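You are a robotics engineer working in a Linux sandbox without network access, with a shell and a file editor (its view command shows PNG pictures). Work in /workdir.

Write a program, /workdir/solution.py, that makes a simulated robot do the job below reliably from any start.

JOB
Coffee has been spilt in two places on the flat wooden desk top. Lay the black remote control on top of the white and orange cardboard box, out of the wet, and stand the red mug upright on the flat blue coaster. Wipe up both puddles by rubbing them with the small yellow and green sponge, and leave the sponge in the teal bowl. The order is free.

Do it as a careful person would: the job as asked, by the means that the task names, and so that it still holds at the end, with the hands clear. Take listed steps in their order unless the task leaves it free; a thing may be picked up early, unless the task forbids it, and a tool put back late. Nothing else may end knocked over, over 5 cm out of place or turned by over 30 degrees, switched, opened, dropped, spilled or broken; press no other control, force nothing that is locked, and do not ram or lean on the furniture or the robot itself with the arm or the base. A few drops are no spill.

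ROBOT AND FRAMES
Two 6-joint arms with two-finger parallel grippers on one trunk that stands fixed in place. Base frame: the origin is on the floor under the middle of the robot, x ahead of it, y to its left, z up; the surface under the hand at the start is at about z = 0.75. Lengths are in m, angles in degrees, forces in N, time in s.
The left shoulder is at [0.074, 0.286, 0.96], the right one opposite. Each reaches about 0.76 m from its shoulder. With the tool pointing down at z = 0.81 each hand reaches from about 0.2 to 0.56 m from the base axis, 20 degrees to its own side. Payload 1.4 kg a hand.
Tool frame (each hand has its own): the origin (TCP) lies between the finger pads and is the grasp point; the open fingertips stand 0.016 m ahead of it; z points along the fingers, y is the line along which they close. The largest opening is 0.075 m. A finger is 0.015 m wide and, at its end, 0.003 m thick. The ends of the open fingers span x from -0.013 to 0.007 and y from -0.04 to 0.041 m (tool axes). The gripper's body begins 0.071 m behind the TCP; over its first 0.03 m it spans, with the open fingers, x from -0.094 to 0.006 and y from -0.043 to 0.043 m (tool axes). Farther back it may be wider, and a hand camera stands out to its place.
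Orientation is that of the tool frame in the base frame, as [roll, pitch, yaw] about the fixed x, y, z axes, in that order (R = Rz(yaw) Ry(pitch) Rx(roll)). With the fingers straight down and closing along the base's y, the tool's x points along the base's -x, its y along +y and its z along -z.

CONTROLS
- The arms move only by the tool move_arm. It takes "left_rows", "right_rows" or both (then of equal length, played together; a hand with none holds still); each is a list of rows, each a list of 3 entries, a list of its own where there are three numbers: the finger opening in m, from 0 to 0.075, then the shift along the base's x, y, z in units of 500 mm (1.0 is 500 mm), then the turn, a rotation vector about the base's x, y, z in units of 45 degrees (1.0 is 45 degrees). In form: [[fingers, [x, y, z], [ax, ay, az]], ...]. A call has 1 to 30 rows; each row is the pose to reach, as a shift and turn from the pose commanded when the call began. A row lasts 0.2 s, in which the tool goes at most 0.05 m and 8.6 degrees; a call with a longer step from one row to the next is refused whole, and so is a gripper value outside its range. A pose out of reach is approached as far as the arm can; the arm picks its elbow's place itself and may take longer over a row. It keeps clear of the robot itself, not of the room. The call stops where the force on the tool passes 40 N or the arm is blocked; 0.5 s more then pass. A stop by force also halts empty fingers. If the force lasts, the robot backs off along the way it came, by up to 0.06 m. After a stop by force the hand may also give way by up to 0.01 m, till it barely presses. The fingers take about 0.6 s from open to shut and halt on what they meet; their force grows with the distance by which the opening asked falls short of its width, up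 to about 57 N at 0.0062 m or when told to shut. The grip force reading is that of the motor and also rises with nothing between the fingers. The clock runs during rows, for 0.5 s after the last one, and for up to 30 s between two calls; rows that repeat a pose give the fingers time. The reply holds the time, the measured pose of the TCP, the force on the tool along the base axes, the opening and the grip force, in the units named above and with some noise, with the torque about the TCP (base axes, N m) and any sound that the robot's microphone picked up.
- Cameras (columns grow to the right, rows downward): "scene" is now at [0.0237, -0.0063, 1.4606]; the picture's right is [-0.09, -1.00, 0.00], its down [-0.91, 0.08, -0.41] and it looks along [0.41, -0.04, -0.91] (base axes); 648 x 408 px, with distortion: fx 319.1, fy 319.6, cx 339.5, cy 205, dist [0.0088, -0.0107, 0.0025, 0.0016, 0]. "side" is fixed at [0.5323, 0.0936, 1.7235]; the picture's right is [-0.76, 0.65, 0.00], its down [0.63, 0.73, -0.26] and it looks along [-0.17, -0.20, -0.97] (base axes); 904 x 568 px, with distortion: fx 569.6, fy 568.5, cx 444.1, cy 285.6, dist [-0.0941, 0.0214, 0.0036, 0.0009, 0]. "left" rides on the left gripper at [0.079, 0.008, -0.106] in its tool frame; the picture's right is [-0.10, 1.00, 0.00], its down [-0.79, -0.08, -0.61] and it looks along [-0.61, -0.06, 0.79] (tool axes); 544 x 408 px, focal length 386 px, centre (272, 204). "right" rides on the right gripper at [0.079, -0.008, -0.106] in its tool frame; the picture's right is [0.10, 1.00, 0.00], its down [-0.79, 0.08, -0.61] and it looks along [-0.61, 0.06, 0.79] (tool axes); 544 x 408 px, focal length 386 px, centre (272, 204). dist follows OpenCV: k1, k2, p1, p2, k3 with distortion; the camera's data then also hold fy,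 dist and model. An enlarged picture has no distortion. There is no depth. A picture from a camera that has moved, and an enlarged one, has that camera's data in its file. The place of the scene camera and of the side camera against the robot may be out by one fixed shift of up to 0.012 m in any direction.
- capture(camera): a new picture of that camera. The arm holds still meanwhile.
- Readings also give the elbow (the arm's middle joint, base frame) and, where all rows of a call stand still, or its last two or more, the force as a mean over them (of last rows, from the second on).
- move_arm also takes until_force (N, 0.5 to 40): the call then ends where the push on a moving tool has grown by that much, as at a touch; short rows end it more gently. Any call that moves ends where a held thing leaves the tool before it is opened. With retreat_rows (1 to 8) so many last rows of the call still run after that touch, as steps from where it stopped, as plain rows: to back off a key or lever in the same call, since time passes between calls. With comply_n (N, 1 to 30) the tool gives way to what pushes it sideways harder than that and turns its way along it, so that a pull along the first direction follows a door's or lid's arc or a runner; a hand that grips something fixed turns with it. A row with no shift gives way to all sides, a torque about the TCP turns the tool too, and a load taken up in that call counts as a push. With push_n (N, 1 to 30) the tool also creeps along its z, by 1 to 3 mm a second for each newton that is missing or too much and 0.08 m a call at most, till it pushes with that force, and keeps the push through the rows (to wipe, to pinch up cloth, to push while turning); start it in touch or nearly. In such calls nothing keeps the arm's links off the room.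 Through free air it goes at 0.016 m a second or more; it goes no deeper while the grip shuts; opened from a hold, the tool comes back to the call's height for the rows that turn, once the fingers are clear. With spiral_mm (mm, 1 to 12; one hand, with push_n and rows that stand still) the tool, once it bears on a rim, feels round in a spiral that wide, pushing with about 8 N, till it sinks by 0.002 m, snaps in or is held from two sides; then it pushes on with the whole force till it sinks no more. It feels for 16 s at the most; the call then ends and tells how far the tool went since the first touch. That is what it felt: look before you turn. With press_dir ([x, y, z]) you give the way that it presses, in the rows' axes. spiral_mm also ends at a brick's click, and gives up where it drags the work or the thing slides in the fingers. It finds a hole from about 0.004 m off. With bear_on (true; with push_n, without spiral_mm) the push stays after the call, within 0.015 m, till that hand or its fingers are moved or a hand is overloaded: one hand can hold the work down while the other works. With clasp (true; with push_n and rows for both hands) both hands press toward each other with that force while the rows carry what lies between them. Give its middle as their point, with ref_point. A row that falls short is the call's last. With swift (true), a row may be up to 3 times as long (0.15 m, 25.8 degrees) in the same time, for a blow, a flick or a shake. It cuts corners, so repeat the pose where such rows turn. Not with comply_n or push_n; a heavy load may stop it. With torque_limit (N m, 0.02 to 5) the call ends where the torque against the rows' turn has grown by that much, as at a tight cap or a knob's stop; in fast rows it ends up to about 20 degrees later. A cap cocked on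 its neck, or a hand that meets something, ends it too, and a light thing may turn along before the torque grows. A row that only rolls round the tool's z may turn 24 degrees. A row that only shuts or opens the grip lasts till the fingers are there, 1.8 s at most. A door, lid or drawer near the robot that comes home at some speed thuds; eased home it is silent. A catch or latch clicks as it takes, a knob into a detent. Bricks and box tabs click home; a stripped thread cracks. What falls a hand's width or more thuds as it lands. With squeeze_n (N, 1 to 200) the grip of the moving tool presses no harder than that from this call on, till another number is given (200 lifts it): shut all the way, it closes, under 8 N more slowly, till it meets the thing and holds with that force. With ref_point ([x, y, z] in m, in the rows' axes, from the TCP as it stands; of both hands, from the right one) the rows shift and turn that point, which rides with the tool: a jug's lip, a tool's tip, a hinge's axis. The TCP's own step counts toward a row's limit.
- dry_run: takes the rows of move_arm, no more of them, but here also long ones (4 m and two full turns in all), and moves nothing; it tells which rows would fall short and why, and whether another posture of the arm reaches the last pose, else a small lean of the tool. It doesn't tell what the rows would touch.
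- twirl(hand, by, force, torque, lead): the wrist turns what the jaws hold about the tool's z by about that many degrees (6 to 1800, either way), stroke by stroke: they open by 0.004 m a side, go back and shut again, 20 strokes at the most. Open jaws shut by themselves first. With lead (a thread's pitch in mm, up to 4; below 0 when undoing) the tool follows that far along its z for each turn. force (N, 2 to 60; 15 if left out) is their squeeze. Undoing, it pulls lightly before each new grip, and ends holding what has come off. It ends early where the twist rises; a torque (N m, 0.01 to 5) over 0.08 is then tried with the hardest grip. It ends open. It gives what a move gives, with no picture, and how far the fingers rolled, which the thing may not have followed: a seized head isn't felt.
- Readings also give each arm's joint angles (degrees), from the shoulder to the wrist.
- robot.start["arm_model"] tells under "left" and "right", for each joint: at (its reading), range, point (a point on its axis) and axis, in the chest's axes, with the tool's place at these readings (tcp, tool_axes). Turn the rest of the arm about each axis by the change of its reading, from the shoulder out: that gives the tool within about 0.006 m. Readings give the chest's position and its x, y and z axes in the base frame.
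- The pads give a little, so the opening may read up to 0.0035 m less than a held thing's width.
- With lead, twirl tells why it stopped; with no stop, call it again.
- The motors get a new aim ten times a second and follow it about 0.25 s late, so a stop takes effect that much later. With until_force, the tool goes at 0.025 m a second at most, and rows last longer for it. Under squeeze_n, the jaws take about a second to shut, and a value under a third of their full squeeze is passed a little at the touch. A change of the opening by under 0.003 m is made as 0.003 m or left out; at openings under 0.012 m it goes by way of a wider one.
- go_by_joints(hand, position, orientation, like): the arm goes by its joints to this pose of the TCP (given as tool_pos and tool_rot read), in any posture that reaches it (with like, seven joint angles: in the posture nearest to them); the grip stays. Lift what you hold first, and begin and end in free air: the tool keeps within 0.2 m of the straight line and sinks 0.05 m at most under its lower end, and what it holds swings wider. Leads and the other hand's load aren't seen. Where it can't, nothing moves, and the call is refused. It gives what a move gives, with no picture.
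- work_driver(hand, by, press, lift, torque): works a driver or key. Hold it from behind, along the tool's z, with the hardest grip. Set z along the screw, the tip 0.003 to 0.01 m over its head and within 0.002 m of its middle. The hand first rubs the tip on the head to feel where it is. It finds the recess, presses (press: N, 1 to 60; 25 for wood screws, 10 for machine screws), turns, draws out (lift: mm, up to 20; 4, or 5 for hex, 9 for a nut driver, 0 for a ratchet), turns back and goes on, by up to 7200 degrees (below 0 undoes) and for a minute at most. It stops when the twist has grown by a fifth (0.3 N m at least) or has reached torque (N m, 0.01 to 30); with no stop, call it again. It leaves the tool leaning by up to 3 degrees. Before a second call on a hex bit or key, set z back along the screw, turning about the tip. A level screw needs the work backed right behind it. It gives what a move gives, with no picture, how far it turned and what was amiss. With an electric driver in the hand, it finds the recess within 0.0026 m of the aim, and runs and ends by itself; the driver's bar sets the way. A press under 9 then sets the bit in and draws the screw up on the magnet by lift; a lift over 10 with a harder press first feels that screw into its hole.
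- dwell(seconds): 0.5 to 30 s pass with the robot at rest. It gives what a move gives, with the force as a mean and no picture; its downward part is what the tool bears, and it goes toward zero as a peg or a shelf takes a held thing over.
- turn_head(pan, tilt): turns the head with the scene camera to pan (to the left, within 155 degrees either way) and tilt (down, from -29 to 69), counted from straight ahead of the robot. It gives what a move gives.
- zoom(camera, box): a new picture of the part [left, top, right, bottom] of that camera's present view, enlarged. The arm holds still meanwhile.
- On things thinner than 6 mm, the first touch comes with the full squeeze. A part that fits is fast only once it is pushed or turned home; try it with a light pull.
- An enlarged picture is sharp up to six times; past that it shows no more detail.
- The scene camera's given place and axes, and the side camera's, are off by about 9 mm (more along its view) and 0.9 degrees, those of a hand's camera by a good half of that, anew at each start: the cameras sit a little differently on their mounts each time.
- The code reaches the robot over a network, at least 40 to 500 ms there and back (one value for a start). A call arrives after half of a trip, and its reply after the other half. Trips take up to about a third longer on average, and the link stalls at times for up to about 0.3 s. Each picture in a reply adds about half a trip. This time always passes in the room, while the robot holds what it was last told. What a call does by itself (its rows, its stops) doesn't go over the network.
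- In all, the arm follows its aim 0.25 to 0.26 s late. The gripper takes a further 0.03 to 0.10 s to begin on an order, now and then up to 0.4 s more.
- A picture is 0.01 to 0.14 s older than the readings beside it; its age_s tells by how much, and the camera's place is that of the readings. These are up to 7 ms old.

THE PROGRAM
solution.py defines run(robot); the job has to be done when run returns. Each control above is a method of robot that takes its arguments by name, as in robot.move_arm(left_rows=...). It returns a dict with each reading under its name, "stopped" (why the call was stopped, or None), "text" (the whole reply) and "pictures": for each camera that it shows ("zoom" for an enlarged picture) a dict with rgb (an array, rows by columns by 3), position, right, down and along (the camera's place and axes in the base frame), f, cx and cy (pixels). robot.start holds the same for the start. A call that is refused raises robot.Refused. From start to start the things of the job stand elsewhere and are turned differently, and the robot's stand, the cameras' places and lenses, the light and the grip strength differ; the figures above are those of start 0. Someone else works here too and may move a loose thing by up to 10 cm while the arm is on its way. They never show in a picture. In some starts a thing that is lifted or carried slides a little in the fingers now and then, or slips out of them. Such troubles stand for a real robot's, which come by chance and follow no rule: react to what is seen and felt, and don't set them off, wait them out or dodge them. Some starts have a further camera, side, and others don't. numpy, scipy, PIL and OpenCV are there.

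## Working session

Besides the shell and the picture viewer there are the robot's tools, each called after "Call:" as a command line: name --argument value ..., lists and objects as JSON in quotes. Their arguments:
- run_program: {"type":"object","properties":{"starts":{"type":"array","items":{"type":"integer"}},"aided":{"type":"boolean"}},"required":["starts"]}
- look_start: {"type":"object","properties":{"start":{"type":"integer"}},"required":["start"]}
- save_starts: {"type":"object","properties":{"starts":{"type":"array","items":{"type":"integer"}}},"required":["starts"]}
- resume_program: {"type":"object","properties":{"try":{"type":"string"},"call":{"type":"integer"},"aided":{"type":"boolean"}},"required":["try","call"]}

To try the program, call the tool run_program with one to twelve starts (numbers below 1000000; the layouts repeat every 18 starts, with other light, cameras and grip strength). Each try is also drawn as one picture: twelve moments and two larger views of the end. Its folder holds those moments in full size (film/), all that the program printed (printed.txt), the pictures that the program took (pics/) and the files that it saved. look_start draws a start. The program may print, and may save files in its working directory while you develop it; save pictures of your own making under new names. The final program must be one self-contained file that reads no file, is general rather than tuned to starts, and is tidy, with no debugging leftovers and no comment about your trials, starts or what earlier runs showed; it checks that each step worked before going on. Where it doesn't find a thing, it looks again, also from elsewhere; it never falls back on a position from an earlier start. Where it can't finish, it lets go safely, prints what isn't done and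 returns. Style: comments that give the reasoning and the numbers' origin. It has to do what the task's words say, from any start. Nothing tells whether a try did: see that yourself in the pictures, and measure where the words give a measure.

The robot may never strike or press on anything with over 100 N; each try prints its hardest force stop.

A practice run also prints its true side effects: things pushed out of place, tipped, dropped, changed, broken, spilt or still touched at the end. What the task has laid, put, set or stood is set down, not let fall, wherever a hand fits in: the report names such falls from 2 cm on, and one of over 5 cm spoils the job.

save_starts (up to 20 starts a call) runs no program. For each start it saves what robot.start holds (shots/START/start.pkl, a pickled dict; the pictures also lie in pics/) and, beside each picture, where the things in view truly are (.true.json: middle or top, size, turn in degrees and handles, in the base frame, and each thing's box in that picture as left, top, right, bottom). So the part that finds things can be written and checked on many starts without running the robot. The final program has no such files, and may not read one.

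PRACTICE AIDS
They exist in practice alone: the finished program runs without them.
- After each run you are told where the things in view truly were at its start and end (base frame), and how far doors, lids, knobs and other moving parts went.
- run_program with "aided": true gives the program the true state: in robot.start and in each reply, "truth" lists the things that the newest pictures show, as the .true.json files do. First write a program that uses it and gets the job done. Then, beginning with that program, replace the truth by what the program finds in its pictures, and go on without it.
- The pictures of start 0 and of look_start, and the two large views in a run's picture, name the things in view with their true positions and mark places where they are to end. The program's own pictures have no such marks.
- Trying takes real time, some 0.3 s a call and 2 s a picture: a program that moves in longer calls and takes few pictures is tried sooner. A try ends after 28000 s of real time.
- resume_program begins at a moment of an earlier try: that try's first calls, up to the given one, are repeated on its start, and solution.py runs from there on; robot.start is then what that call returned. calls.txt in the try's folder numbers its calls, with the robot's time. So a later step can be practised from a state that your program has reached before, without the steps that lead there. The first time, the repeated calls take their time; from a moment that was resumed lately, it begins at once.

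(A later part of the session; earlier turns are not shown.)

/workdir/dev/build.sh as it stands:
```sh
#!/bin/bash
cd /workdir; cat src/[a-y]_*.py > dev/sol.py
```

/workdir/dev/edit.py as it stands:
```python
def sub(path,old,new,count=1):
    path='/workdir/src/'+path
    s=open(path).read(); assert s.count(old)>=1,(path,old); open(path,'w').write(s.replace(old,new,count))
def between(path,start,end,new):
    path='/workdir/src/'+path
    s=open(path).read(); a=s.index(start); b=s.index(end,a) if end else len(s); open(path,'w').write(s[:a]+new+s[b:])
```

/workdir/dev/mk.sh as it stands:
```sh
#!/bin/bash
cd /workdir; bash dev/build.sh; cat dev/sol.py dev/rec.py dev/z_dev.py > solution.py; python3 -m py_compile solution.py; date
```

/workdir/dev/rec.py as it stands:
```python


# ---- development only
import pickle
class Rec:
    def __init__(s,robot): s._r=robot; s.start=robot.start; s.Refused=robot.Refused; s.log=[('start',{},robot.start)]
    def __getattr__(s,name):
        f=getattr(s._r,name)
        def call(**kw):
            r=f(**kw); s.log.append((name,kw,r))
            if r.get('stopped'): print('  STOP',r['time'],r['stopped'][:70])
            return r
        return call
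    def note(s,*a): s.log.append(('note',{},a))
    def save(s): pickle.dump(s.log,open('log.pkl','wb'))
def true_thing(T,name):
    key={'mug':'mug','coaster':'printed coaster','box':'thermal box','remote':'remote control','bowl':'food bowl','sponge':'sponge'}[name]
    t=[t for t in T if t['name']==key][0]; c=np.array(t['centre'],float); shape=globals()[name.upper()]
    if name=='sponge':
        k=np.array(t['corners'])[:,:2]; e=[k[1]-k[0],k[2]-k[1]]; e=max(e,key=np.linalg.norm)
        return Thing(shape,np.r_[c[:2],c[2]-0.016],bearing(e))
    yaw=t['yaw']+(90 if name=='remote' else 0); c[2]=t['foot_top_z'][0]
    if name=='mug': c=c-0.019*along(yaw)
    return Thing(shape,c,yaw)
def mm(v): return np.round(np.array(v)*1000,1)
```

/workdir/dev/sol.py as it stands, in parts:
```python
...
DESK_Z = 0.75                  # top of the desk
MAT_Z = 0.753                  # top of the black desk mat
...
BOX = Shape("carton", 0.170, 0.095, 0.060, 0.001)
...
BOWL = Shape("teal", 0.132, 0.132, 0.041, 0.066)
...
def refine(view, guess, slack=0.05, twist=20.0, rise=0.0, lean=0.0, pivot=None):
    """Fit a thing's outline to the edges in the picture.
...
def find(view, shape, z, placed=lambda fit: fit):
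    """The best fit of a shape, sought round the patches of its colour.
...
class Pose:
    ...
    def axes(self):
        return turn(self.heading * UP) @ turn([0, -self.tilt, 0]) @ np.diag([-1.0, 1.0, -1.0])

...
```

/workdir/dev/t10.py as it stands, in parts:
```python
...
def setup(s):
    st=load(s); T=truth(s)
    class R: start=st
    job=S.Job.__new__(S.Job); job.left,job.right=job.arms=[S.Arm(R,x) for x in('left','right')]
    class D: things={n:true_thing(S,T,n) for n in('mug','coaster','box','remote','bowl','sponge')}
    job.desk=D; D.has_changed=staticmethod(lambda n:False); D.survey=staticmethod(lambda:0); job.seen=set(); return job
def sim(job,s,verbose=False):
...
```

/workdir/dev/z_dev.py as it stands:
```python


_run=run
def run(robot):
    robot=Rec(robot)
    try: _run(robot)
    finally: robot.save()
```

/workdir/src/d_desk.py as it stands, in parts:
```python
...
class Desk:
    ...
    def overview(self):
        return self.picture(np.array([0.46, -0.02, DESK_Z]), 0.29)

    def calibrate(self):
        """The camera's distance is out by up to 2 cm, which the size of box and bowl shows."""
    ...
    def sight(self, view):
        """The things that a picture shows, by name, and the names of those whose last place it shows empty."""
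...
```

```bash
cd /workdir/dev; cat > /tmp/e4.py <<'EOF'
import sys; sys.path.insert(0,'/workdir/dev')
from edit import *
between('d_desk.py','    def calibrate(','    def sight(','''    def calibrate(self):
        """The camera's distance is out by up to 3 cm, which the size of box and bowl shows."""
        view = self.overview()
        misses = []
        for shape, z in ((BOX, MAT_Z), (BOWL, DESK_Z)):
            sized = refine(view, find(view, shape, z), rise=0.02)[0]
            if sized.support > 0.6:
                misses.append((sized.foot[2] - z) / -self.whole.axes[2, 2])
        self.nearer = float(np.clip(np.mean(misses), -0.04, 0.04)) if misses else 0.0

''')
EOF
python /tmp/e4.py; bash build.sh; sed -i 's/D.has_changed=staticmethod(lambda n:False);/D.has_changed=staticmethod(lambda:False); D.place_of=staticmethod(lambda n:D.things[n]);/' t10.py; (python t10.py 0 1 2 3 4 5 6 7 8 > /tmp/s1.txt 2>&1 & python t10.py 9 10 11 12 13 14 15 16 17 > /tmp/s2.txt 2>&1; wait); cat /tmp/s1.txt /tmp/s2.txt
```

```text
 0  m-to  116/ 8/30 m-carry   57/26/25 m-back   69/ 8/32 r-to  123/ 8/29 r-carry   54/11/20 r-back   43/ 8/33 L10 t56 s-1 h-83 >h11 L20 t30 s0 h-0 >h-90 5s
 1  m-to  117/ 7/26 m-carry   71/13/22 m-back   70/ 8/28 r-to   95/ 8/28 r-carry   35/21/17 r-back   27/ 8/27 L10 t56 s-1 h-55 >h22 L10 t25 s0 h2 >h-71 4s
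 2  m-to  124/ 8/24 m-carry   71/19/21 m-back   85/ 8/30 r-to  131/ 8/28 r-carry   63/15/19 r-back   54/ 8/32 L10 t56 s-1 h-16 >h39 L10 t25 s0 h0 >h-83 5s
 3  m-to  149/ 8/26 m-carry   98/23/22 m-back  116/ 8/27 r-to  133/ 8/26 r-carry  147/16/20 r-back  140/ 8/24 L10 t56 s-1 h-56 >h35 L10 t25 s0 h0 >h76 5s
 4  m-to  128/ 8/29 m-carry   77/26/12 m-back   79/ 8/29 r-to  149/ 8/30 r-carry  141/13/19 r-back  151/ 8/21 L20 t56 s-1 h30 >h8 L20 t40 s0 h7 >h21 2s
 5  m-to  149/ 8/24 m-carry   98/19/27 m-back  107/ 8/30 r-to  133/ 8/27 r-carry  106/14/20 r-back  114/ 8/24 L10 t56 s-1 h-40 >h36 L10 t40 s0 h-0 >h80 5s
 6  m-to  129/ 8/28 m-carry   67/26/23 m-back   86/ 8/27 r-to  149/ 8/29 r-carry   56/14/20 r-back   48/ 8/33 L10 t56 s-1 h-70 >h34 L20 t40 s0 h2 >h-90 5s
 7  m-to   73/ 8/26 m-carry   70/15/19 m-back   74/ 8/26 r-to   95/ 8/27 r-carry   54/20/21 r-back   42/ 8/28 L10 t56 s-1 h37 >h49 L10 t25 s0 h7 >h-90 4s
 8  m-to  119/ 8/28 m-carry   51/24/18 m-back   64/ 8/31 r-to  123/ 8/29 r-carry  156/15/19 r-back  166/ 8/20 L10 t56 s-1 h36 >h24 L20 t35 s0 h-0 >h5 2s
 9  m-to  171/ 8/22 m-carry   78/15/27 m-back   80/ 8/32 r-to  173/ 8/27 r-carry  127/28/19 r-back  131/ 8/20 L20 t56 s-1 h-33 >h19 L10 t40 s0 h-0 >h18 4s
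10  m-to  145/ 8/24 m-carry   81/19/30 m-back   86/ 8/29 r-to  133/ 8/26 r-carry   91/17/21 r-back   97/ 8/24 L10 t56 s-1 h-43 >h42 L10 t25 s0 h0 >h84 5s
11  m-to   68/ 8/28 m-carry   91/28/12 m-back   90/ 8/26 r-to  104/ 8/28 r-carry  101/12/20 r-back  132/ 8/19 L10 t56 s-1 h16 >h46 L20 t35 s0 h3 >h27 2s
12  m-to  115/ 8/25 m-carry   70/26/22 m-back   79/ 8/32 r-to  131/ 8/27 r-carry  104/13/17 r-back  113/ 7/25 L10 t56 s-1 h-51 >h13 L10 t25 s0 h0 >h76 5s
13  m-to  162/ 8/28 m-carry   78/15/23 m-back   80/ 8/33 r-to  157/ 8/27 r-carry   80/21/17 r-back   72/ 8/31 L10 t56 s-1 h40 >h14 L20 t40 s0 h0 >h-70 5s
14  m-to   89/ 8/32 m-carry   48/26/29 m-back   60/ 8/26 r-to   97/ 8/29 r-carry   38/14/21 r-back   33/ 8/29 L10 t50 s-1 h-103 >h33 L10 t25 s0 h1 >h-91 4s
15  m-to  143/ 8/24 m-carry   62/18/28 m-back   76/ 8/31 r-to  157/ 8/27 r-carry  147/13/16 r-back  156/ 7/25 L10 t56 s-1 h-43 >h29 L20 t35 s0 h0 >h71 4s
16  m-to  158/ 8/28 m-carry   66/15/19 m-back   78/ 8/32 r-to  173/ 8/27 r-carry  149/28/16 r-back  151/ 8/21 L10 t56 s-1 h53 >h33 L10 t40 s0 h-0 >h41 4s
17  m-to   91/ 8/28 m-carry   88/14/20 m-back   78/ 8/31 r-to  123/ 8/29 r-carry  131/15/17 r-back  113/ 8/22 L10 t56 s-1 h30 >h17 L20 t35 s0 h-0 >h32 1s
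```

```bash
cd /workdir; bash dev/mk.sh
```

```text
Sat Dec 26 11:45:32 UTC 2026
```

Call:
run_program --starts '[24,29,40,52,21,23,27,34,38,41,43,46]' --aided true

```text
start 24: the program ran to its end; ended at 228 s after 186 calls; force stops 0; side effects: none; picture: runs/015_start24/film.png
truly, at the start (base frame, m): remote control middle [0.515, -0.05, 0.76], turned 92.0 degrees; thermal box middle [0.48, 0.12, 0.783], turned -90.0 degrees; mug middle [0.335, 0.176, 0.8], turned 140.0 degrees; printed coaster middle [0.597, 0.146, 0.76], turned 81.0 degrees; sponge middle [0.34, -0.21, 0.766]; food bowl middle [0.481, -0.315, 0.771], turned 23.0 degrees; remote control power key middle [0.447, -0.062, 0.771], slid to -0.0 (shut 0.0, open 0.002); remote control input key middle [0.47, -0.043, 0.771], slid to -0.0 (shut 0.0, open 0.002); remote control brighter key middle [0.495, -0.06, 0.771], slid to -0.0 (shut 0.0, open 0.002); black keyboard mute key middle [0.45, 0.322, 0.774], slid to -0.0 (shut 0.0, open 0.004); black keyboard number pad enter key middle [0.469, 0.322, 0.774], slid to -0.0 (shut 0.0, open 0.004); black keyboard number pad dot key middle [0.45, 0.341, 0.774], slid to -0.0 (shut 0.0, open 0.004); remote control dimmer key middle [0.52, -0.041, 0.771], slid to -0.0 (shut 0.0, open 0.002); black keyboard calc key middle [0.488, 0.323, 0.774], slid to -0.0 (shut 0.0, open 0.004); black keyboard number pad three key middle [0.469, 0.341, 0.774], slid to -0.0 (shut 0.0, open 0.004); black keyboard number pad zero key middle [0.449, 0.36, 0.774], slid to -0.0 (shut 0.0, open 0.004)
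truly, at the end (base frame, m): remote control middle [0.491, 0.127, 0.823], turned 8.0 degrees; thermal box middle [0.48, 0.12, 0.783], turned -90.0 degrees; mug middle [0.599, 0.142, 0.814], turned -109.0 degrees; printed coaster middle [0.597, 0.146, 0.76], turned 81.0 degrees; sponge middle [0.482, -0.315, 0.773]; food bowl middle [0.481, -0.315, 0.771], turned 23.0 degrees; gamepad right stick middle [0.352, 0.448, 0.799], turned to -0.0 degrees (shut -20.0, open 20.0); gamepad left stick middle [0.343, 0.491, 0.799], turned to -0.0 degrees (shut -20.0, open 20.0); gamepad two key middle [0.375, 0.424, 0.79], slid to -0.0 (shut 0.0, open 0.002); gamepad pause key middle [0.374, 0.475, 0.791], slid to -0.0 (shut 0.0, open 0.002); gamepad one key middle [0.38, 0.439, 0.79], slid to -0.0 (shut 0.0, open 0.002); gamepad middle [0.341, 0.469, 0.773], turned -78.0 degrees; gamepad cross key middle [0.36, 0.518, 0.791], slid to -0.0 (shut 0.0, open 0.002); black keyboard right ctrl key middle [0.447, 0.436, 0.774], slid to -0.0 (shut 0.0, open 0.004); black keyboard left key middle [0.448, 0.417, 0.774], slid to -0.0 (shut 0.0, open 0.004); black keyboard fn key middle [0.447, 0.455, 0.774], slid to -0.0 (shut 0.0, open 0.004)
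truly, parts that move: remote control power key slides from 0 (shut) to 2 (open) mm: -0 at the start, -0 to -0 on the way, -0 at the end; remote control input key slides from 0 (shut) to 2 (open) mm: -0 at the start, -0 to -0 on the way, -0 at the end; remote control brighter key slides from 0 (shut) to 2 (open) mm: -0 at the start, -0 to -0 on the way, -0 at the end; black keyboard mute key slides from 0 (shut) to 4 (open) mm: -0 at the start, -0 to -0 on the way, -0 at the end; black keyboard number pad enter key slides from 0 (shut) to 4 (open) mm: -0 at the start, -0 to -0 on the way, -0 at the end; black keyboard number pad dot key slides from 0 (shut) to 4 (open) mm: -0 at the start, -0 to -0 on the way, -0 at the end; remote control dimmer key slides from 0 (shut) to 2 (open) mm: -0 at the start, -0 to -0 on the way, -0 at the end; black keyboard calc key slides from 0 (shut) to 4 (open) mm: -0 at the start, -0 to -0 on the way, -0 at the end
All is done.

start 29: the program ran to its end; ended at 353 s after 227 calls; force stops 0; side effects: none; picture: runs/015_start29/film.png
truly, at the start (base frame, m): remote control middle [0.579, 0.008, 0.76], turned -87.0 degrees; thermal box middle [0.38, 0.239, 0.783], turned -153.0 degrees; mug middle [0.399, 0.079, 0.8], turned 156.0 degrees; printed coaster middle [0.567, 0.172, 0.76], turned 160.0 degrees; sponge middle [0.282, -0.16, 0.766]; food bowl middle [0.386, -0.316, 0.771], turned -4.0 degrees; black keyboard mute key middle [0.4, 0.372, 0.774], slid to -0.0 (shut 0.0, open 0.004); black keyboard number pad enter key middle [0.419, 0.372, 0.774], slid to -0.0 (shut 0.0, open 0.004); black keyboard calc key middle [0.438, 0.373, 0.774], slid to -0.0 (shut 0.0, open 0.004); remote control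 dimmer key middle [0.574, -0.001, 0.771], slid to -0.0 (shut 0.0, open 0.002); black keyboard number pad dot key middle [0.4, 0.391, 0.774], slid to -0.0 (shut 0.0, open 0.004); black keyboard plus key middle [0.457, 0.373, 0.774], slid to -0.0 (shut 0.0, open 0.004); black keyboard number pad three key middle [0.419, 0.391, 0.774], slid to -0.0 (shut 0.0, open 0.004); black keyboard number pad six key middle [0.438, 0.392, 0.774], slid to -0.0 (shut 0.0, open 0.004); remote control brighter key middle [0.598, 0.018, 0.771], slid to -0.0 (shut 0.0, open 0.002); black keyboard number pad minus key middle [0.476, 0.374, 0.774], slid to -0.0 (shut 0.0, open 0.004)
truly, at the end (base frame, m): remote control middle [0.335, 0.16, 0.823], turned -64.0 degrees; thermal box middle [0.339, 0.167, 0.783], turned -154.0 degrees; mug middle [0.557, 0.174, 0.814], turned -176.0 degrees; printed coaster middle [0.567, 0.172, 0.76], turned 160.0 degrees; sponge middle [0.384, -0.317, 0.782]; food bowl middle [0.386, -0.313, 0.771], turned -3.0 degrees; gamepad right stick middle [0.302, 0.498, 0.799], turned to -0.0 degrees (shut -20.0, open 20.0); gamepad two key middle [0.325, 0.474, 0.79], slid to -0.0 (shut 0.0, open 0.002); gamepad one key middle [0.33, 0.489, 0.79], slid to -0.0 (shut 0.0, open 0.002); gamepad left stick middle [0.293, 0.541, 0.799], turned to -0.0 degrees (shut -20.0, open 20.0); gamepad pause key middle [0.324, 0.525, 0.791], slid to -0.0 (shut 0.0, open 0.002); gamepad middle [0.291, 0.519, 0.773], turned -78.0 degrees; gamepad cross key middle [0.31, 0.568, 0.791], slid to -0.0 (shut 0.0, open 0.002); black keyboard right key middle [0.399, 0.429, 0.774], slid to -0.0 (shut 0.0, open 0.004); black keyboard down key middle [0.398, 0.448, 0.774], slid to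 -0.0 (shut 0.0, open 0.004); black keyboard number pad zero key middle [0.399, 0.41, 0.774], slid to -0.0 (shut 0.0, open 0.004)
truly, parts that move: black keyboard mute key slides from 0 (shut) to 4 (open) mm: -0 at the start, -0 to -0 on the way, -0 at the end; black keyboard number pad enter key slides from 0 (shut) to 4 (open) mm: -0 at the start, -0 to -0 on the way, -0 at the end; black keyboard calc key slides from 0 (shut) to 4 (open) mm: -0 at the start, -0 to -0 on the way, -0 at the end; remote control dimmer key slides from 0 (shut) to 2 (open) mm: -0 at the start, -0 to -0 on the way, -0 at the end; black keyboard number pad dot key slides from 0 (shut) to 4 (open) mm: -0 at the start, -0 to -0 on the way, -0 at the end; black keyboard plus key slides from 0 (shut) to 4 (open) mm: -0 at the start, -0 to -0 on the way, -0 at the end; black keyboard number pad three key slides from 0 (shut) to 4 (open) mm: -0 at the start, -0 to -0 on the way, -0 at the end; black keyboard number pad six key slides from 0 (shut) to 4 (open) mm: -0 at the start, -0 to -0 on the way, -0 at the end
  STOP 38.6 stopped in row 1 (left hand): the held thing left the tool; the comman
While standing the mug on the coaster: the left arm was stopped: stopped in row 1 (left hand): the held thing left the tool; the commanded pose is now the measured one.
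While laying the remote on the box: something has been moved.
  STOP 145.9 stopped in row 6 (left hand): the held thing left the tool; the comman
While laying the remote on the box: the left arm was stopped: stopped in row 6 (left hand): the held thing left the tool; the commanded pose is now the measured one.
All is done.

start 40: the program ran to its end; ended at 235 s after 188 calls; force stops 0; side effects: none; picture: runs/015_start40/film.png
truly, at the start (base frame, m): remote control middle [0.494, -0.061, 0.76], turned -83.0 degrees; thermal box middle [0.413, 0.202, 0.783], turned -159.0 degrees; mug middle [0.452, 0.04, 0.8], turned 170.0 degrees; printed coaster middle [0.614, 0.077, 0.76], turned -5.0 degrees; sponge middle [0.351, -0.214, 0.766]; food bowl middle [0.445, -0.358, 0.771], turned -81.0 degrees; remote control dimmer key middle [0.49, -0.071, 0.771], slid to -0.0 (shut 0.0, open 0.002); remote control brighter key middle [0.513, -0.05, 0.771], slid to -0.0 (shut 0.0, open 0.002); remote control input key middle [0.54, -0.065, 0.771], slid to -0.0 (shut 0.0, open 0.002); remote control power key middle [0.561, -0.044, 0.771], slid to -0.0 (shut 0.0, open 0.002); black keyboard mute key middle [0.45, 0.322, 0.774], slid to -0.0 (shut 0.0, open 0.004); lower boom arm middle [0.65, -0.456, 1.029], turned to -0.0 degrees (shut -25.0, open 20.0); black keyboard number pad enter key middle [0.469, 0.322, 0.774], slid to -0.0 (shut 0.0, open 0.004); black keyboard number pad dot key middle [0.45, 0.341, 0.774], slid to -0.0 (shut 0.0, open 0.004); black keyboard calc key middle [0.488, 0.323, 0.774], slid to -0.0 (shut 0.0, open 0.004); leather wallet middle [0.663, -0.137, 0.757]
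truly, at the end (base frame, m): remote control middle [0.419, 0.199, 0.823], turned -68.0 degrees; thermal box middle [0.413, 0.202, 0.783], turned -159.0 degrees; mug middle [0.598, 0.094, 0.814], turned 143.0 degrees; printed coaster middle [0.614, 0.077, 0.76], turned -5.0 degrees; sponge middle [0.447, -0.362, 0.783]; food bowl middle [0.445, -0.358, 0.771], turned -81.0 degrees; gamepad right stick middle [0.352, 0.448, 0.799], turned to -0.0 degrees (shut -20.0, open 20.0); gamepad left stick middle [0.343, 0.491, 0.799], turned to -0.0 degrees (shut -20.0, open 20.0); gamepad two key middle [0.375, 0.424, 0.79], slid to -0.0 (shut 0.0, open 0.002); gamepad pause key middle [0.374, 0.475, 0.791], slid to -0.0 (shut 0.0, open 0.002); gamepad one key middle [0.38, 0.439, 0.79], slid to -0.0 (shut 0.0, open 0.002); gamepad cross key middle [0.36, 0.518, 0.791], slid to -0.0 (shut 0.0, open 0.002); gamepad middle [0.341, 0.469, 0.773], turned -78.0 degrees; black keyboard right ctrl key middle [0.447, 0.436, 0.774], slid to -0.0 (shut 0.0, open 0.004); black keyboard fn key middle [0.447, 0.455, 0.774], slid to -0.0 (shut 0.0, open 0.004); black keyboard left key middle [0.448, 0.417, 0.774], slid to -0.0 (shut 0.0, open 0.004)
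truly, parts that move: remote control dimmer key slides from 0 (shut) to 2 (open) mm: -0 at the start, -0 to -0 on the way, -0 at the end; remote control brighter key slides from 0 (shut) to 2 (open) mm: -0 at the start, -0 to -0 on the way, -0 at the end; remote control input key slides from 0 (shut) to 2 (open) mm: -0 at the start, -0 to -0 on the way, -0 at the end; remote control power key slides from 0 (shut) to 2 (open) mm: -0 at the start, -0 to -0 on the way, -0 at the end; black keyboard mute key slides from 0 (shut) to 4 (open) mm: -0 at the start, -0 to -0 on the way, -0 at the end; lower boom arm turns from -25 (shut) to 20 (open) degrees: -0 at the start, -0 to -0 on the way, -0 at the end; black keyboard number pad enter key slides from 0 (shut) to 4 (open) mm: -0 at the start, -0 to -0 on the way, -0 at the end; black keyboard number pad dot key slides from 0 (shut) to 4 (open) mm: -0 at the start, -0 to -0 on the way, -0 at the end
All is done.

start 52: the program ran to its end; ended at 354 s after 217 calls; force stops 0; side effects: none; picture: runs/015_start52/film.png
truly, at the start (base frame, m): remote control middle [0.54, 0.05, 0.76], turned -90.0 degrees; thermal box middle [0.5, 0.289, 0.783], turned -139.0 degrees; mug middle [0.471, 0.139, 0.8], turned 3.0 degrees; printed coaster middle [0.691, 0.217, 0.76], turned -52.0 degrees; sponge middle [0.398, -0.099, 0.766]; food bowl middle [0.449, -0.271, 0.771], turned 84.0 degrees; remote control dimmer key middle [0.535, 0.041, 0.771], slid to -0.0 (shut 0.0, open 0.002); remote control brighter key middle [0.56, 0.059, 0.771], slid to -0.0 (shut 0.0, open 0.002); remote control input key middle [0.585, 0.041, 0.771], slid to -0.0 (shut 0.0, open 0.002); remote control power key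 middle [0.608, 0.059, 0.771], slid to -0.0 (shut 0.0, open 0.002)
truly, at the end (base frame, m): remote control middle [0.5, 0.288, 0.823], turned -50.0 degrees; thermal box middle [0.5, 0.289, 0.783], turned -139.0 degrees; mug middle [0.703, 0.229, 0.814], turned 34.0 degrees; printed coaster middle [0.691, 0.217, 0.76], turned -52.0 degrees; sponge middle [0.449, -0.273, 0.776]; food bowl middle [0.449, -0.271, 0.771], turned 84.0 degrees; gamepad right stick middle [0.402, 0.548, 0.799], turned to -0.0 degrees (shut -20.0, open 20.0); gamepad two key middle [0.425, 0.524, 0.79], slid to -0.0 (shut 0.0, open 0.002); gamepad left stick middle [0.393, 0.591, 0.799], turned to -0.0 degrees (shut -20.0, open 20.0); gamepad one key middle [0.43, 0.539, 0.79], slid to -0.0 (shut 0.0, open 0.002); gamepad middle [0.391, 0.569, 0.773], turned -78.0 degrees; gamepad pause key middle [0.424, 0.575, 0.791], slid to -0.0 (shut 0.0, open 0.002); gamepad cross key middle [0.41, 0.618, 0.791], slid to -0.0 (shut 0.0, open 0.002); remote control brighter key middle [0.51, 0.308, 0.834], slid to -0.0 (shut 0.0, open 0.002); black keyboard number pad dot key middle [0.5, 0.441, 0.774], slid to -0.0 (shut 0.0, open 0.004); black keyboard mute key middle [0.5, 0.422, 0.774], slid to -0.0 (shut 0.0, open 0.004)
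truly, parts that move: remote control dimmer key slides from 0 (shut) to 2 (open) mm: -0 at the start, -0 to -0 on the way, -0 at the end; remote control brighter key slides from 0 (shut) to 2 (open) mm: -0 at the start, -0 to -0 on the way, -0 at the end; remote control input key slides from 0 (shut) to 2 (open) mm: -0 at the start, -0 to -0 on the way, -0 at the end; remote control power key slides from 0 (shut) to 2 (open) mm: -0 at the start, -0 to -0 on the way, -0 at the end; gamepad right stick turns from -20 (shut) to 20 (open) degrees: 0 at the start, 0 to 0 on the way, -0 at the end; gamepad two key slides from 0 (shut) to 2 (open) mm: -0 at the start, -0 to -0 on the way, -0 at the end; gamepad left stick turns from -20 (shut) to 20 (open) degrees: 0 at the start, 0 to 0 on the way, -0 at the end; gamepad one key slides from 0 (shut) to 2 (open) mm: -0 at the start, -0 to -0 on the way, -0 at the end
While standing the mug on the coaster: something has been moved.
  STOP 215.1 stopped in row 4 (right hand): the held thing left the tool; the comma
  STOP 248.6 stopped in row 4 (right hand): the held thing left the tool; the comma
  STOP 256.6 stopped in row 4 (right hand): the held thing left the tool; the comma
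  STOP 262.4 stopped in row 5 (right hand): the held thing left the tool; the comma
  STOP 286.9 stopped in row 4 (right hand): the held thing left the tool; the comma
  STOP 293.9 stopped in row 3 (right hand): the held thing left the tool; the comma
  STOP 299.6 stopped in row 5 (right hand): the held thing left the tool; the comma
All is done.

start 21: the program ran to its end; ended at 349 s after 232 calls; force stops 0; side effects: none; picture: runs/015_start21/film.png
truly, at the start (base frame, m): remote control middle [0.49, 0.05, 0.76], turned -90.0 degrees; thermal box middle [0.482, 0.183, 0.783], turned 86.0 degrees; mug middle [0.352, 0.247, 0.8], turned -56.0 degrees; printed coaster middle [0.61, 0.15, 0.76], turned -176.0 degrees; sponge middle [0.361, -0.19, 0.766]; food bowl middle [0.505, -0.214, 0.771], turned 7.0 degrees; remote control dimmer key middle [0.485, 0.041, 0.771], slid to -0.0 (shut 0.0, open 0.002); remote control brighter key middle [0.51, 0.059, 0.771], slid to -0.0 (shut 0.0, open 0.002); remote control input key middle [0.535, 0.041, 0.771], slid to -0.0 (shut 0.0, open 0.002); remote control power key middle [0.558, 0.059, 0.771], slid to -0.0 (shut 0.0, open 0.002); black keyboard mute key middle [0.45, 0.422, 0.774], slid to -0.0 (shut 0.0, open 0.004); black keyboard number pad enter key middle [0.469, 0.422, 0.774], slid to -0.0 (shut 0.0, open 0.004); black keyboard number pad dot key middle [0.45, 0.441, 0.774], slid to -0.0 (shut 0.0, open 0.004); black keyboard calc key middle [0.488, 0.423, 0.774], slid to -0.0 (shut 0.0, open 0.004); black keyboard number pad three key middle [0.469, 0.441, 0.774], slid to -0.0 (shut 0.0, open 0.004); black keyboard plus key middle [0.507, 0.423, 0.774], slid to -0.0 (shut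 0.0, open 0.004)
truly, at the end (base frame, m): remote control middle [0.489, 0.176, 0.823], turned -8.0 degrees; thermal box middle [0.482, 0.183, 0.783], turned 86.0 degrees; mug middle [0.624, 0.159, 0.814], turned 47.0 degrees; printed coaster middle [0.61, 0.15, 0.76], turned -176.0 degrees; sponge middle [0.513, -0.209, 0.775]; food bowl middle [0.513, -0.21, 0.771], turned 7.0 degrees; gamepad right stick middle [0.352, 0.548, 0.799], turned to -0.0 degrees (shut -20.0, open 20.0); gamepad two key middle [0.375, 0.524, 0.79], slid to -0.0 (shut 0.0, open 0.002); gamepad one key middle [0.38, 0.539, 0.79], slid to -0.0 (shut 0.0, open 0.002); gamepad left stick middle [0.343, 0.591, 0.799], turned to -0.0 degrees (shut -20.0, open 20.0); gamepad pause key middle [0.374, 0.575, 0.791], slid to -0.0 (shut 0.0, open 0.002); gamepad middle [0.341, 0.569, 0.773], turned -78.0 degrees; gamepad cross key middle [0.36, 0.618, 0.791], slid to -0.0 (shut 0.0, open 0.002); black keyboard number pad dot key middle [0.45, 0.441, 0.774], slid to -0.0 (shut 0.0, open 0.004); black keyboard number pad zero key middle [0.449, 0.46, 0.774], slid to -0.0 (shut 0.0, open 0.004); black keyboard mute key middle [0.45, 0.422, 0.774], slid to -0.0 (shut 0.0, open 0.004)
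truly, parts that move: remote control dimmer key slides from 0 (shut) to 2 (open) mm: -0 at the start, -0 to -0 on the way, -0 at the end; remote control brighter key slides from 0 (shut) to 2 (open) mm: -0 at the start, -0 to -0 on the way, -0 at the end; remote control input key slides from 0 (shut) to 2 (open) mm: -0 at the start, -0 to -0 on the way, -0 at the end; remote control power key slides from 0 (shut) to 2 (open) mm: -0 at the start, -0 to -0 on the way, -0 at the end; black keyboard mute key slides from 0 (shut) to 4 (open) mm: -0 at the start, -0 to -0 on the way, -0 at the end; black keyboard number pad enter key slides from 0 (shut) to 4 (open) mm: -0 at the start, -0 to -0 on the way, -0 at the end; black keyboard number pad dot key slides from 0 (shut) to 4 (open) mm: -0 at the start, -0 to -0 on the way, -0 at the end; black keyboard calc key slides from 0 (shut) to 4 (open) mm: -0 at the start, -0 to -0 on the way, -0 at the end
While standing the mug on the coaster: the fingers didn't close properly on the mug.
While laying the remote on the box: the left hand has met something on its way down.
  STOP 226.0 stopped in row 2 (right hand): the held thing left the tool; the comma
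All is done.

start 23: the program ran to its end; ended at 283 s after 209 calls; force stops 0; side effects: none; picture: runs/015_start23/film.png
truly, at the start (base frame, m): remote control middle [0.49, 0.05, 0.76], turned -90.0 degrees; thermal box middle [0.506, 0.245, 0.783], turned -90.0 degrees; mug middle [0.341, 0.231, 0.8], turned -110.0 degrees; printed coaster middle [0.625, 0.157, 0.76], turned 104.0 degrees; sponge middle [0.364, -0.126, 0.766]; food bowl middle [0.44, -0.261, 0.771], turned -175.0 degrees; remote control dimmer key middle [0.485, 0.041, 0.771], slid to -0.0 (shut 0.0, open 0.002); remote control brighter key middle [0.51, 0.059, 0.771], slid to -0.0 (shut 0.0, open 0.002); remote control input key middle [0.535, 0.041, 0.771], slid to -0.0 (shut 0.0, open 0.002); remote control power key middle [0.558, 0.059, 0.771], slid to -0.0 (shut 0.0, open 0.002); black keyboard mute key middle [0.45, 0.422, 0.774], slid to -0.0 (shut 0.0, open 0.004); black keyboard number pad enter key middle [0.469, 0.422, 0.774], slid to -0.0 (shut 0.0, open 0.004); black keyboard number pad dot key middle [0.45, 0.441, 0.774], slid to -0.0 (shut 0.0, open 0.004); black keyboard calc key middle [0.488, 0.423, 0.774], slid to -0.0 (shut 0.0, open 0.004); black keyboard number pad three key middle [0.469, 0.441, 0.774], slid to -0.0 (shut 0.0, open 0.004); black keyboard plus key middle [0.507, 0.423, 0.774], slid to -0.0 (shut 0.0, open 0.004)
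truly, at the end (base frame, m): remote control middle [0.51, 0.222, 0.823], turned -8.0 degrees; thermal box middle [0.506, 0.245, 0.783], turned -90.0 degrees; mug middle [0.643, 0.147, 0.814], turned -29.0 degrees; printed coaster middle [0.625, 0.157, 0.76], turned 104.0 degrees; sponge middle [0.442, -0.261, 0.774]; food bowl middle [0.441, -0.261, 0.771], turned -175.0 degrees; gamepad right stick middle [0.352, 0.548, 0.799], turned to -0.0 degrees (shut -20.0, open 20.0); gamepad two key middle [0.375, 0.524, 0.79], slid to -0.0 (shut 0.0, open 0.002); gamepad one key middle [0.38, 0.539, 0.79], slid to -0.0 (shut 0.0, open 0.002); gamepad left stick middle [0.343, 0.591, 0.799], turned to -0.0 degrees (shut -20.0, open 20.0); gamepad pause key middle [0.374, 0.575, 0.791], slid to -0.0 (shut 0.0, open 0.002); gamepad middle [0.341, 0.569, 0.773], turned -78.0 degrees; black keyboard mute key middle [0.45, 0.422, 0.774], slid to -0.0 (shut 0.0, open 0.004); black keyboard number pad dot key middle [0.45, 0.441, 0.774], slid to -0.0 (shut 0.0, open 0.004); black keyboard number pad zero key middle [0.449, 0.46, 0.774], slid to -0.0 (shut 0.0, open 0.004); gamepad cross key middle [0.36, 0.618, 0.791], slid to -0.0 (shut 0.0, open 0.002)
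truly, parts that move: remote control dimmer key slides from 0 (shut) to 2 (open) mm: -0 at the start, -0 to -0 on the way, -0 at the end; remote control brighter key slides from 0 (shut) to 2 (open) mm: -0 at the start, -0 to -0 on the way, -0 at the end; remote control input key slides from 0 (shut) to 2 (open) mm: -0 at the start, -0 to -0 on the way, -0 at the end; remote control power key slides from 0 (shut) to 2 (open) mm: -0 at the start, -0 to -0 on the way, -0 at the end; black keyboard mute key slides from 0 (shut) to 4 (open) mm: -0 at the start, -0 to -0 on the way, -0 at the end; black keyboard number pad enter key slides from 0 (shut) to 4 (open) mm: -0 at the start, -0 to -0 on the way, -0 at the end; black keyboard number pad dot key slides from 0 (shut) to 4 (open) mm: -0 at the start, -0 to -0 on the way, -0 at the end; black keyboard calc key slides from 0 (shut) to 4 (open) mm: -0 at the start, -0 to -0 on the way, -0 at the end
  STOP 167.1 stopped in row 4 (right hand): the held thing left the tool; the comma
  STOP 207.9 stopped in row 4 (right hand): the held thing left the tool; the comma
  STOP 228.5 stopped in row 4 (right hand): the held thing left the tool; the comma
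  STOP 238.0 stopped in row 3 (right hand): the held thing left the tool; the comma
All is done.

start 27: the program ran to its end; ended at 323 s after 199 calls; force stops 0; side effects: none; picture: runs/015_start27/film.png
truly, at the start (base frame, m): remote control middle [0.54, 0.05, 0.76], turned -90.0 degrees; thermal box middle [0.525, 0.31, 0.783], turned -162.0 degrees; mug middle [0.402, 0.165, 0.8], turned 177.0 degrees; printed coaster middle [0.696, 0.173, 0.76], turned -105.0 degrees; sponge middle [0.406, -0.198, 0.766]; food bowl middle [0.555, -0.214, 0.771], turned -82.0 degrees; remote control dimmer key middle [0.535, 0.041, 0.771], slid to -0.0 (shut 0.0, open 0.002); remote control brighter key middle [0.56, 0.059, 0.771], slid to -0.0 (shut 0.0, open 0.002); remote control input key middle [0.585, 0.041, 0.771], slid to -0.0 (shut 0.0, open 0.002); remote control power key middle [0.608, 0.059, 0.771], slid to -0.0 (shut 0.0, open 0.002); black keyboard mute key middle [0.5, 0.422, 0.774], slid to -0.0 (shut 0.0, open 0.004); black keyboard number pad enter key middle [0.519, 0.422, 0.774], slid to -0.0 (shut 0.0, open 0.004); black keyboard number pad dot key middle [0.5, 0.441, 0.774], slid to -0.0 (shut 0.0, open 0.004); black keyboard calc key middle [0.538, 0.423, 0.774], slid to -0.0 (shut 0.0, open 0.004); black keyboard number pad three key middle [0.519, 0.441, 0.774], slid to -0.0 (shut 0.0, open 0.004); black keyboard number pad zero key middle [0.499, 0.46, 0.774], slid to -0.0 (shut 0.0, open 0.004)
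truly, at the end (base frame, m): remote control middle [0.529, 0.292, 0.823], turned -71.0 degrees; thermal box middle [0.525, 0.31, 0.783], turned -162.0 degrees; mug middle [0.685, 0.163, 0.814], turned -125.0 degrees; printed coaster middle [0.696, 0.173, 0.76], turned -104.0 degrees; sponge middle [0.555, -0.214, 0.777]; food bowl middle [0.555, -0.214, 0.771], turned -82.0 degrees; gamepad right stick middle [0.402, 0.548, 0.799], turned to -0.0 degrees (shut -20.0, open 20.0); gamepad middle [0.391, 0.569, 0.773], turned -78.0 degrees; gamepad pause key middle [0.424, 0.575, 0.791], slid to -0.0 (shut 0.0, open 0.002); black keyboard mute key middle [0.5, 0.422, 0.774], slid to -0.0 (shut 0.0, open 0.004); black keyboard number pad dot key middle [0.5, 0.441, 0.774], slid to -0.0 (shut 0.0, open 0.004); black keyboard number pad zero key middle [0.499, 0.46, 0.774], slid to -0.0 (shut 0.0, open 0.004); black keyboard right key middle [0.499, 0.479, 0.774], slid to -0.0 (shut 0.0, open 0.004); black keyboard down key middle [0.498, 0.498, 0.774], slid to -0.0 (shut 0.0, open 0.004); black keyboard left key middle [0.498, 0.517, 0.774], slid to -0.0 (shut 0.0, open 0.004); black keyboard number pad enter key middle [0.519, 0.422, 0.774], slid to -0.0 (shut 0.0, open 0.004)
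truly, parts that move: remote control dimmer key slides from 0 (shut) to 2 (open) mm: -0 at the start, -0 to -0 on the way, -0 at the end; remote control brighter key slides from 0 (shut) to 2 (open) mm: -0 at the start, -0 to -0 on the way, -0 at the end; remote control input key slides from 0 (shut) to 2 (open) mm: -0 at the start, -0 to -0 on the way, -0 at the end; remote control power key slides from 0 (shut) to 2 (open) mm: -0 at the start, -0 to -0 on the way, -0 at the end; black keyboard mute key slides from 0 (shut) to 4 (open) mm: -0 at the start, -0 to -0 on the way, -0 at the end; black keyboard number pad enter key slides from 0 (shut) to 4 (open) mm: -0 at the start, -0 to -0 on the way, -0 at the end; black keyboard number pad dot key slides from 0 (shut) to 4 (open) mm: -0 at the start, -0 to -0 on the way, -0 at the end; black keyboard calc key slides from 0 (shut) to 4 (open) mm: -0 at the start, -0 to -0 on the way, -0 at the end
All is done.

start 34: the program ran to its end; ended at 343 s after 247 calls; force stops 0; side effects: none; picture: runs/015_start34/film.png
truly, at the start (base frame, m): remote control middle [0.54, 0.05, 0.76], turned -90.0 degrees; thermal box middle [0.5, 0.289, 0.783], turned -139.0 degrees; mug middle [0.471, 0.139, 0.8], turned 3.0 degrees; printed coaster middle [0.691, 0.217, 0.76], turned -52.0 degrees; sponge middle [0.398, -0.099, 0.766]; food bowl middle [0.449, -0.271, 0.771], turned 84.0 degrees; remote control dimmer key middle [0.535, 0.041, 0.771], slid to -0.0 (shut 0.0, open 0.002); remote control brighter key middle [0.56, 0.059, 0.771], slid to -0.0 (shut 0.0, open 0.002); remote control input key middle [0.585, 0.041, 0.771], slid to -0.0 (shut 0.0, open 0.002); remote control power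 key middle [0.608, 0.059, 0.771], slid to -0.0 (shut 0.0, open 0.002); black keyboard mute key middle [0.5, 0.422, 0.774], slid to -0.0 (shut 0.0, open 0.004); black keyboard number pad enter key middle [0.519, 0.422, 0.774], slid to -0.0 (shut 0.0, open 0.004); black keyboard number pad dot key middle [0.499, 0.441, 0.774], slid to -0.0 (shut 0.0, open 0.004); black keyboard calc key middle [0.538, 0.423, 0.774], slid to -0.0 (shut 0.0, open 0.004); black keyboard number pad three key middle [0.518, 0.441, 0.774], slid to -0.0 (shut 0.0, open 0.004); black keyboard number pad zero key middle [0.499, 0.46, 0.774], slid to -0.0 (shut 0.0, open 0.004)
truly, at the end (base frame, m): remote control middle [0.506, 0.288, 0.823], turned -49.0 degrees; thermal box middle [0.501, 0.289, 0.783], turned -139.0 degrees; mug middle [0.708, 0.21, 0.814], turned -18.0 degrees; printed coaster middle [0.691, 0.217, 0.76], turned -52.0 degrees; sponge middle [0.45, -0.272, 0.776]; food bowl middle [0.45, -0.271, 0.771], turned 84.0 degrees; gamepad right stick middle [0.402, 0.548, 0.799], turned to -0.0 degrees (shut -20.0, open 20.0); gamepad two key middle [0.425, 0.524, 0.79], slid to -0.0 (shut 0.0, open 0.002); gamepad left stick middle [0.393, 0.591, 0.799], turned to -0.0 degrees (shut -20.0, open 20.0); gamepad one key middle [0.43, 0.54, 0.79], slid to -0.0 (shut 0.0, open 0.002); gamepad middle [0.391, 0.569, 0.773], turned -78.0 degrees; gamepad pause key middle [0.424, 0.575, 0.791], slid to -0.0 (shut 0.0, open 0.002); gamepad cross key middle [0.41, 0.618, 0.791], slid to -0.0 (shut 0.0, open 0.002); black keyboard number pad dot key middle [0.5, 0.441, 0.774], slid to -0.0 (shut 0.0, open 0.004); black keyboard mute key middle [0.5, 0.422, 0.774], slid to -0.0 (shut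 0.0, open 0.004); remote control brighter key middle [0.515, 0.308, 0.834], slid to -0.0 (shut 0.0, open 0.002)
truly, parts that move: remote control dimmer key slides from 0 (shut) to 2 (open) mm: -0 at the start, -0 to -0 on the way, -0 at the end; remote control brighter key slides from 0 (shut) to 2 (open) mm: -0 at the start, -0 to -0 on the way, -0 at the end; remote control input key slides from 0 (shut) to 2 (open) mm: -0 at the start, -0 to -0 on the way, -0 at the end; remote control power key slides from 0 (shut) to 2 (open) mm: -0 at the start, -0 to -0 on the way, -0 at the end; black keyboard mute key slides from 0 (shut) to 4 (open) mm: -0 at the start, -0 to -0 on the way, -0 at the end; black keyboard number pad enter key slides from 0 (shut) to 4 (open) mm: -0 at the start, -0 to -0 on the way, -0 at the end; black keyboard number pad dot key slides from 0 (shut) to 4 (open) mm: -0 at the start, -0 to -0 on the way, -0 at the end; black keyboard calc key slides from 0 (shut) to 4 (open) mm: -0 at the start, -0 to -0 on the way, -0 at the end
All is done.

start 38: the program ran to its end; ended at 375 s after 269 calls; force stops 0; side effects: none; picture: runs/015_start38/film.png
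truly, at the start (base frame, m): remote control middle [0.49, 0.0, 0.76], turned -90.0 degrees; thermal box middle [0.472, 0.179, 0.783], turned -83.0 degrees; mug middle [0.334, 0.122, 0.8], turned -166.0 degrees; printed coaster middle [0.624, 0.186, 0.76], turned -41.0 degrees; sponge middle [0.318, -0.17, 0.766]; food bowl middle [0.461, -0.339, 0.771], turned -92.0 degrees; remote control dimmer key middle [0.485, -0.009, 0.771], slid to -0.0 (shut 0.0, open 0.002); remote control brighter key middle [0.51, 0.009, 0.771], slid to -0.0 (shut 0.0, open 0.002); remote control input key middle [0.535, -0.009, 0.771], slid to -0.0 (shut 0.0, open 0.002); remote control power key middle [0.558, 0.009, 0.771], slid to -0.0 (shut 0.0, open 0.002); black keyboard mute key middle [0.45, 0.372, 0.774], slid to -0.0 (shut 0.0, open 0.004); black keyboard number pad enter key middle [0.469, 0.372, 0.774], slid to -0.0 (shut 0.0, open 0.004); black keyboard number pad dot key middle [0.45, 0.391, 0.774], slid to -0.0 (shut 0.0, open 0.004); black keyboard calc key middle [0.488, 0.373, 0.774], slid to -0.0 (shut 0.0, open 0.004); black keyboard number pad three key middle [0.469, 0.391, 0.774], slid to -0.0 (shut 0.0, open 0.004); black keyboard number pad zero key middle [0.449, 0.41, 0.774], slid to -0.0 (shut 0.0, open 0.004)
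truly, at the end (base frame, m): remote control middle [0.477, 0.184, 0.823], turned -172.0 degrees; thermal box middle [0.472, 0.179, 0.783], turned -83.0 degrees; mug middle [0.615, 0.167, 0.814], turned -112.0 degrees; printed coaster middle [0.624, 0.186, 0.76], turned -41.0 degrees; sponge middle [0.462, -0.338, 0.775]; food bowl middle [0.461, -0.339, 0.771], turned -92.0 degrees; gamepad right stick middle [0.352, 0.498, 0.799], turned to -0.0 degrees (shut -20.0, open 20.0); gamepad left stick middle [0.343, 0.541, 0.799], turned to -0.0 degrees (shut -20.0, open 20.0); gamepad pause key middle [0.374, 0.525, 0.791], slid to -0.0 (shut 0.0, open 0.002); gamepad middle [0.341, 0.519, 0.773], turned -78.0 degrees; gamepad cross key middle [0.36, 0.568, 0.791], slid to -0.0 (shut 0.0, open 0.002); black keyboard down key middle [0.448, 0.448, 0.774], slid to -0.0 (shut 0.0, open 0.004); black keyboard right key middle [0.449, 0.429, 0.774], slid to -0.0 (shut 0.0, open 0.004); black keyboard left key middle [0.448, 0.467, 0.774], slid to -0.0 (shut 0.0, open 0.004); black keyboard number pad zero key middle [0.449, 0.41, 0.774], slid to -0.0 (shut 0.0, open 0.004); black keyboard right ctrl key middle [0.447, 0.486, 0.774], slid to -0.0 (shut 0.0, open 0.004)
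truly, parts that move: remote control dimmer key slides from 0 (shut) to 2 (open) mm: -0 at the start, -0 to -0 on the way, -0 at the end; remote control brighter key slides from 0 (shut) to 2 (open) mm: -0 at the start, -0 to -0 on the way, -0 at the end; remote control input key slides from 0 (shut) to 2 (open) mm: -0 at the start, -0 to -0 on the way, -0 at the end; remote control power key slides from 0 (shut) to 2 (open) mm: -0 at the start, -0 to -0 on the way, -0 at the end; black keyboard mute key slides from 0 (shut) to 4 (open) mm: -0 at the start, -0 to -0 on the way, -0 at the end; black keyboard number pad enter key slides from 0 (shut) to 4 (open) mm: -0 at the start, -0 to -0 on the way, -0 at the end; black keyboard number pad dot key slides from 0 (shut) to 4 (open) mm: -0 at the start, -0 to -0 on the way, -0 at the end; black keyboard calc key slides from 0 (shut) to 4 (open) mm: -0 at the start, -0 to -0 on the way, -0 at the end
While standing the mug on the coaster: the fingers didn't close properly on the mug.
While standing the mug on the coaster: the fingers didn't close properly on the mug.
  STOP 267.2 stopped in row 2 (right hand): the held thing left the tool; the comma
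All is done.

start 41: the program ran to its end; ended at 327 s after 227 calls; force stops 0; side effects: none; picture: runs/015_start41/film.png
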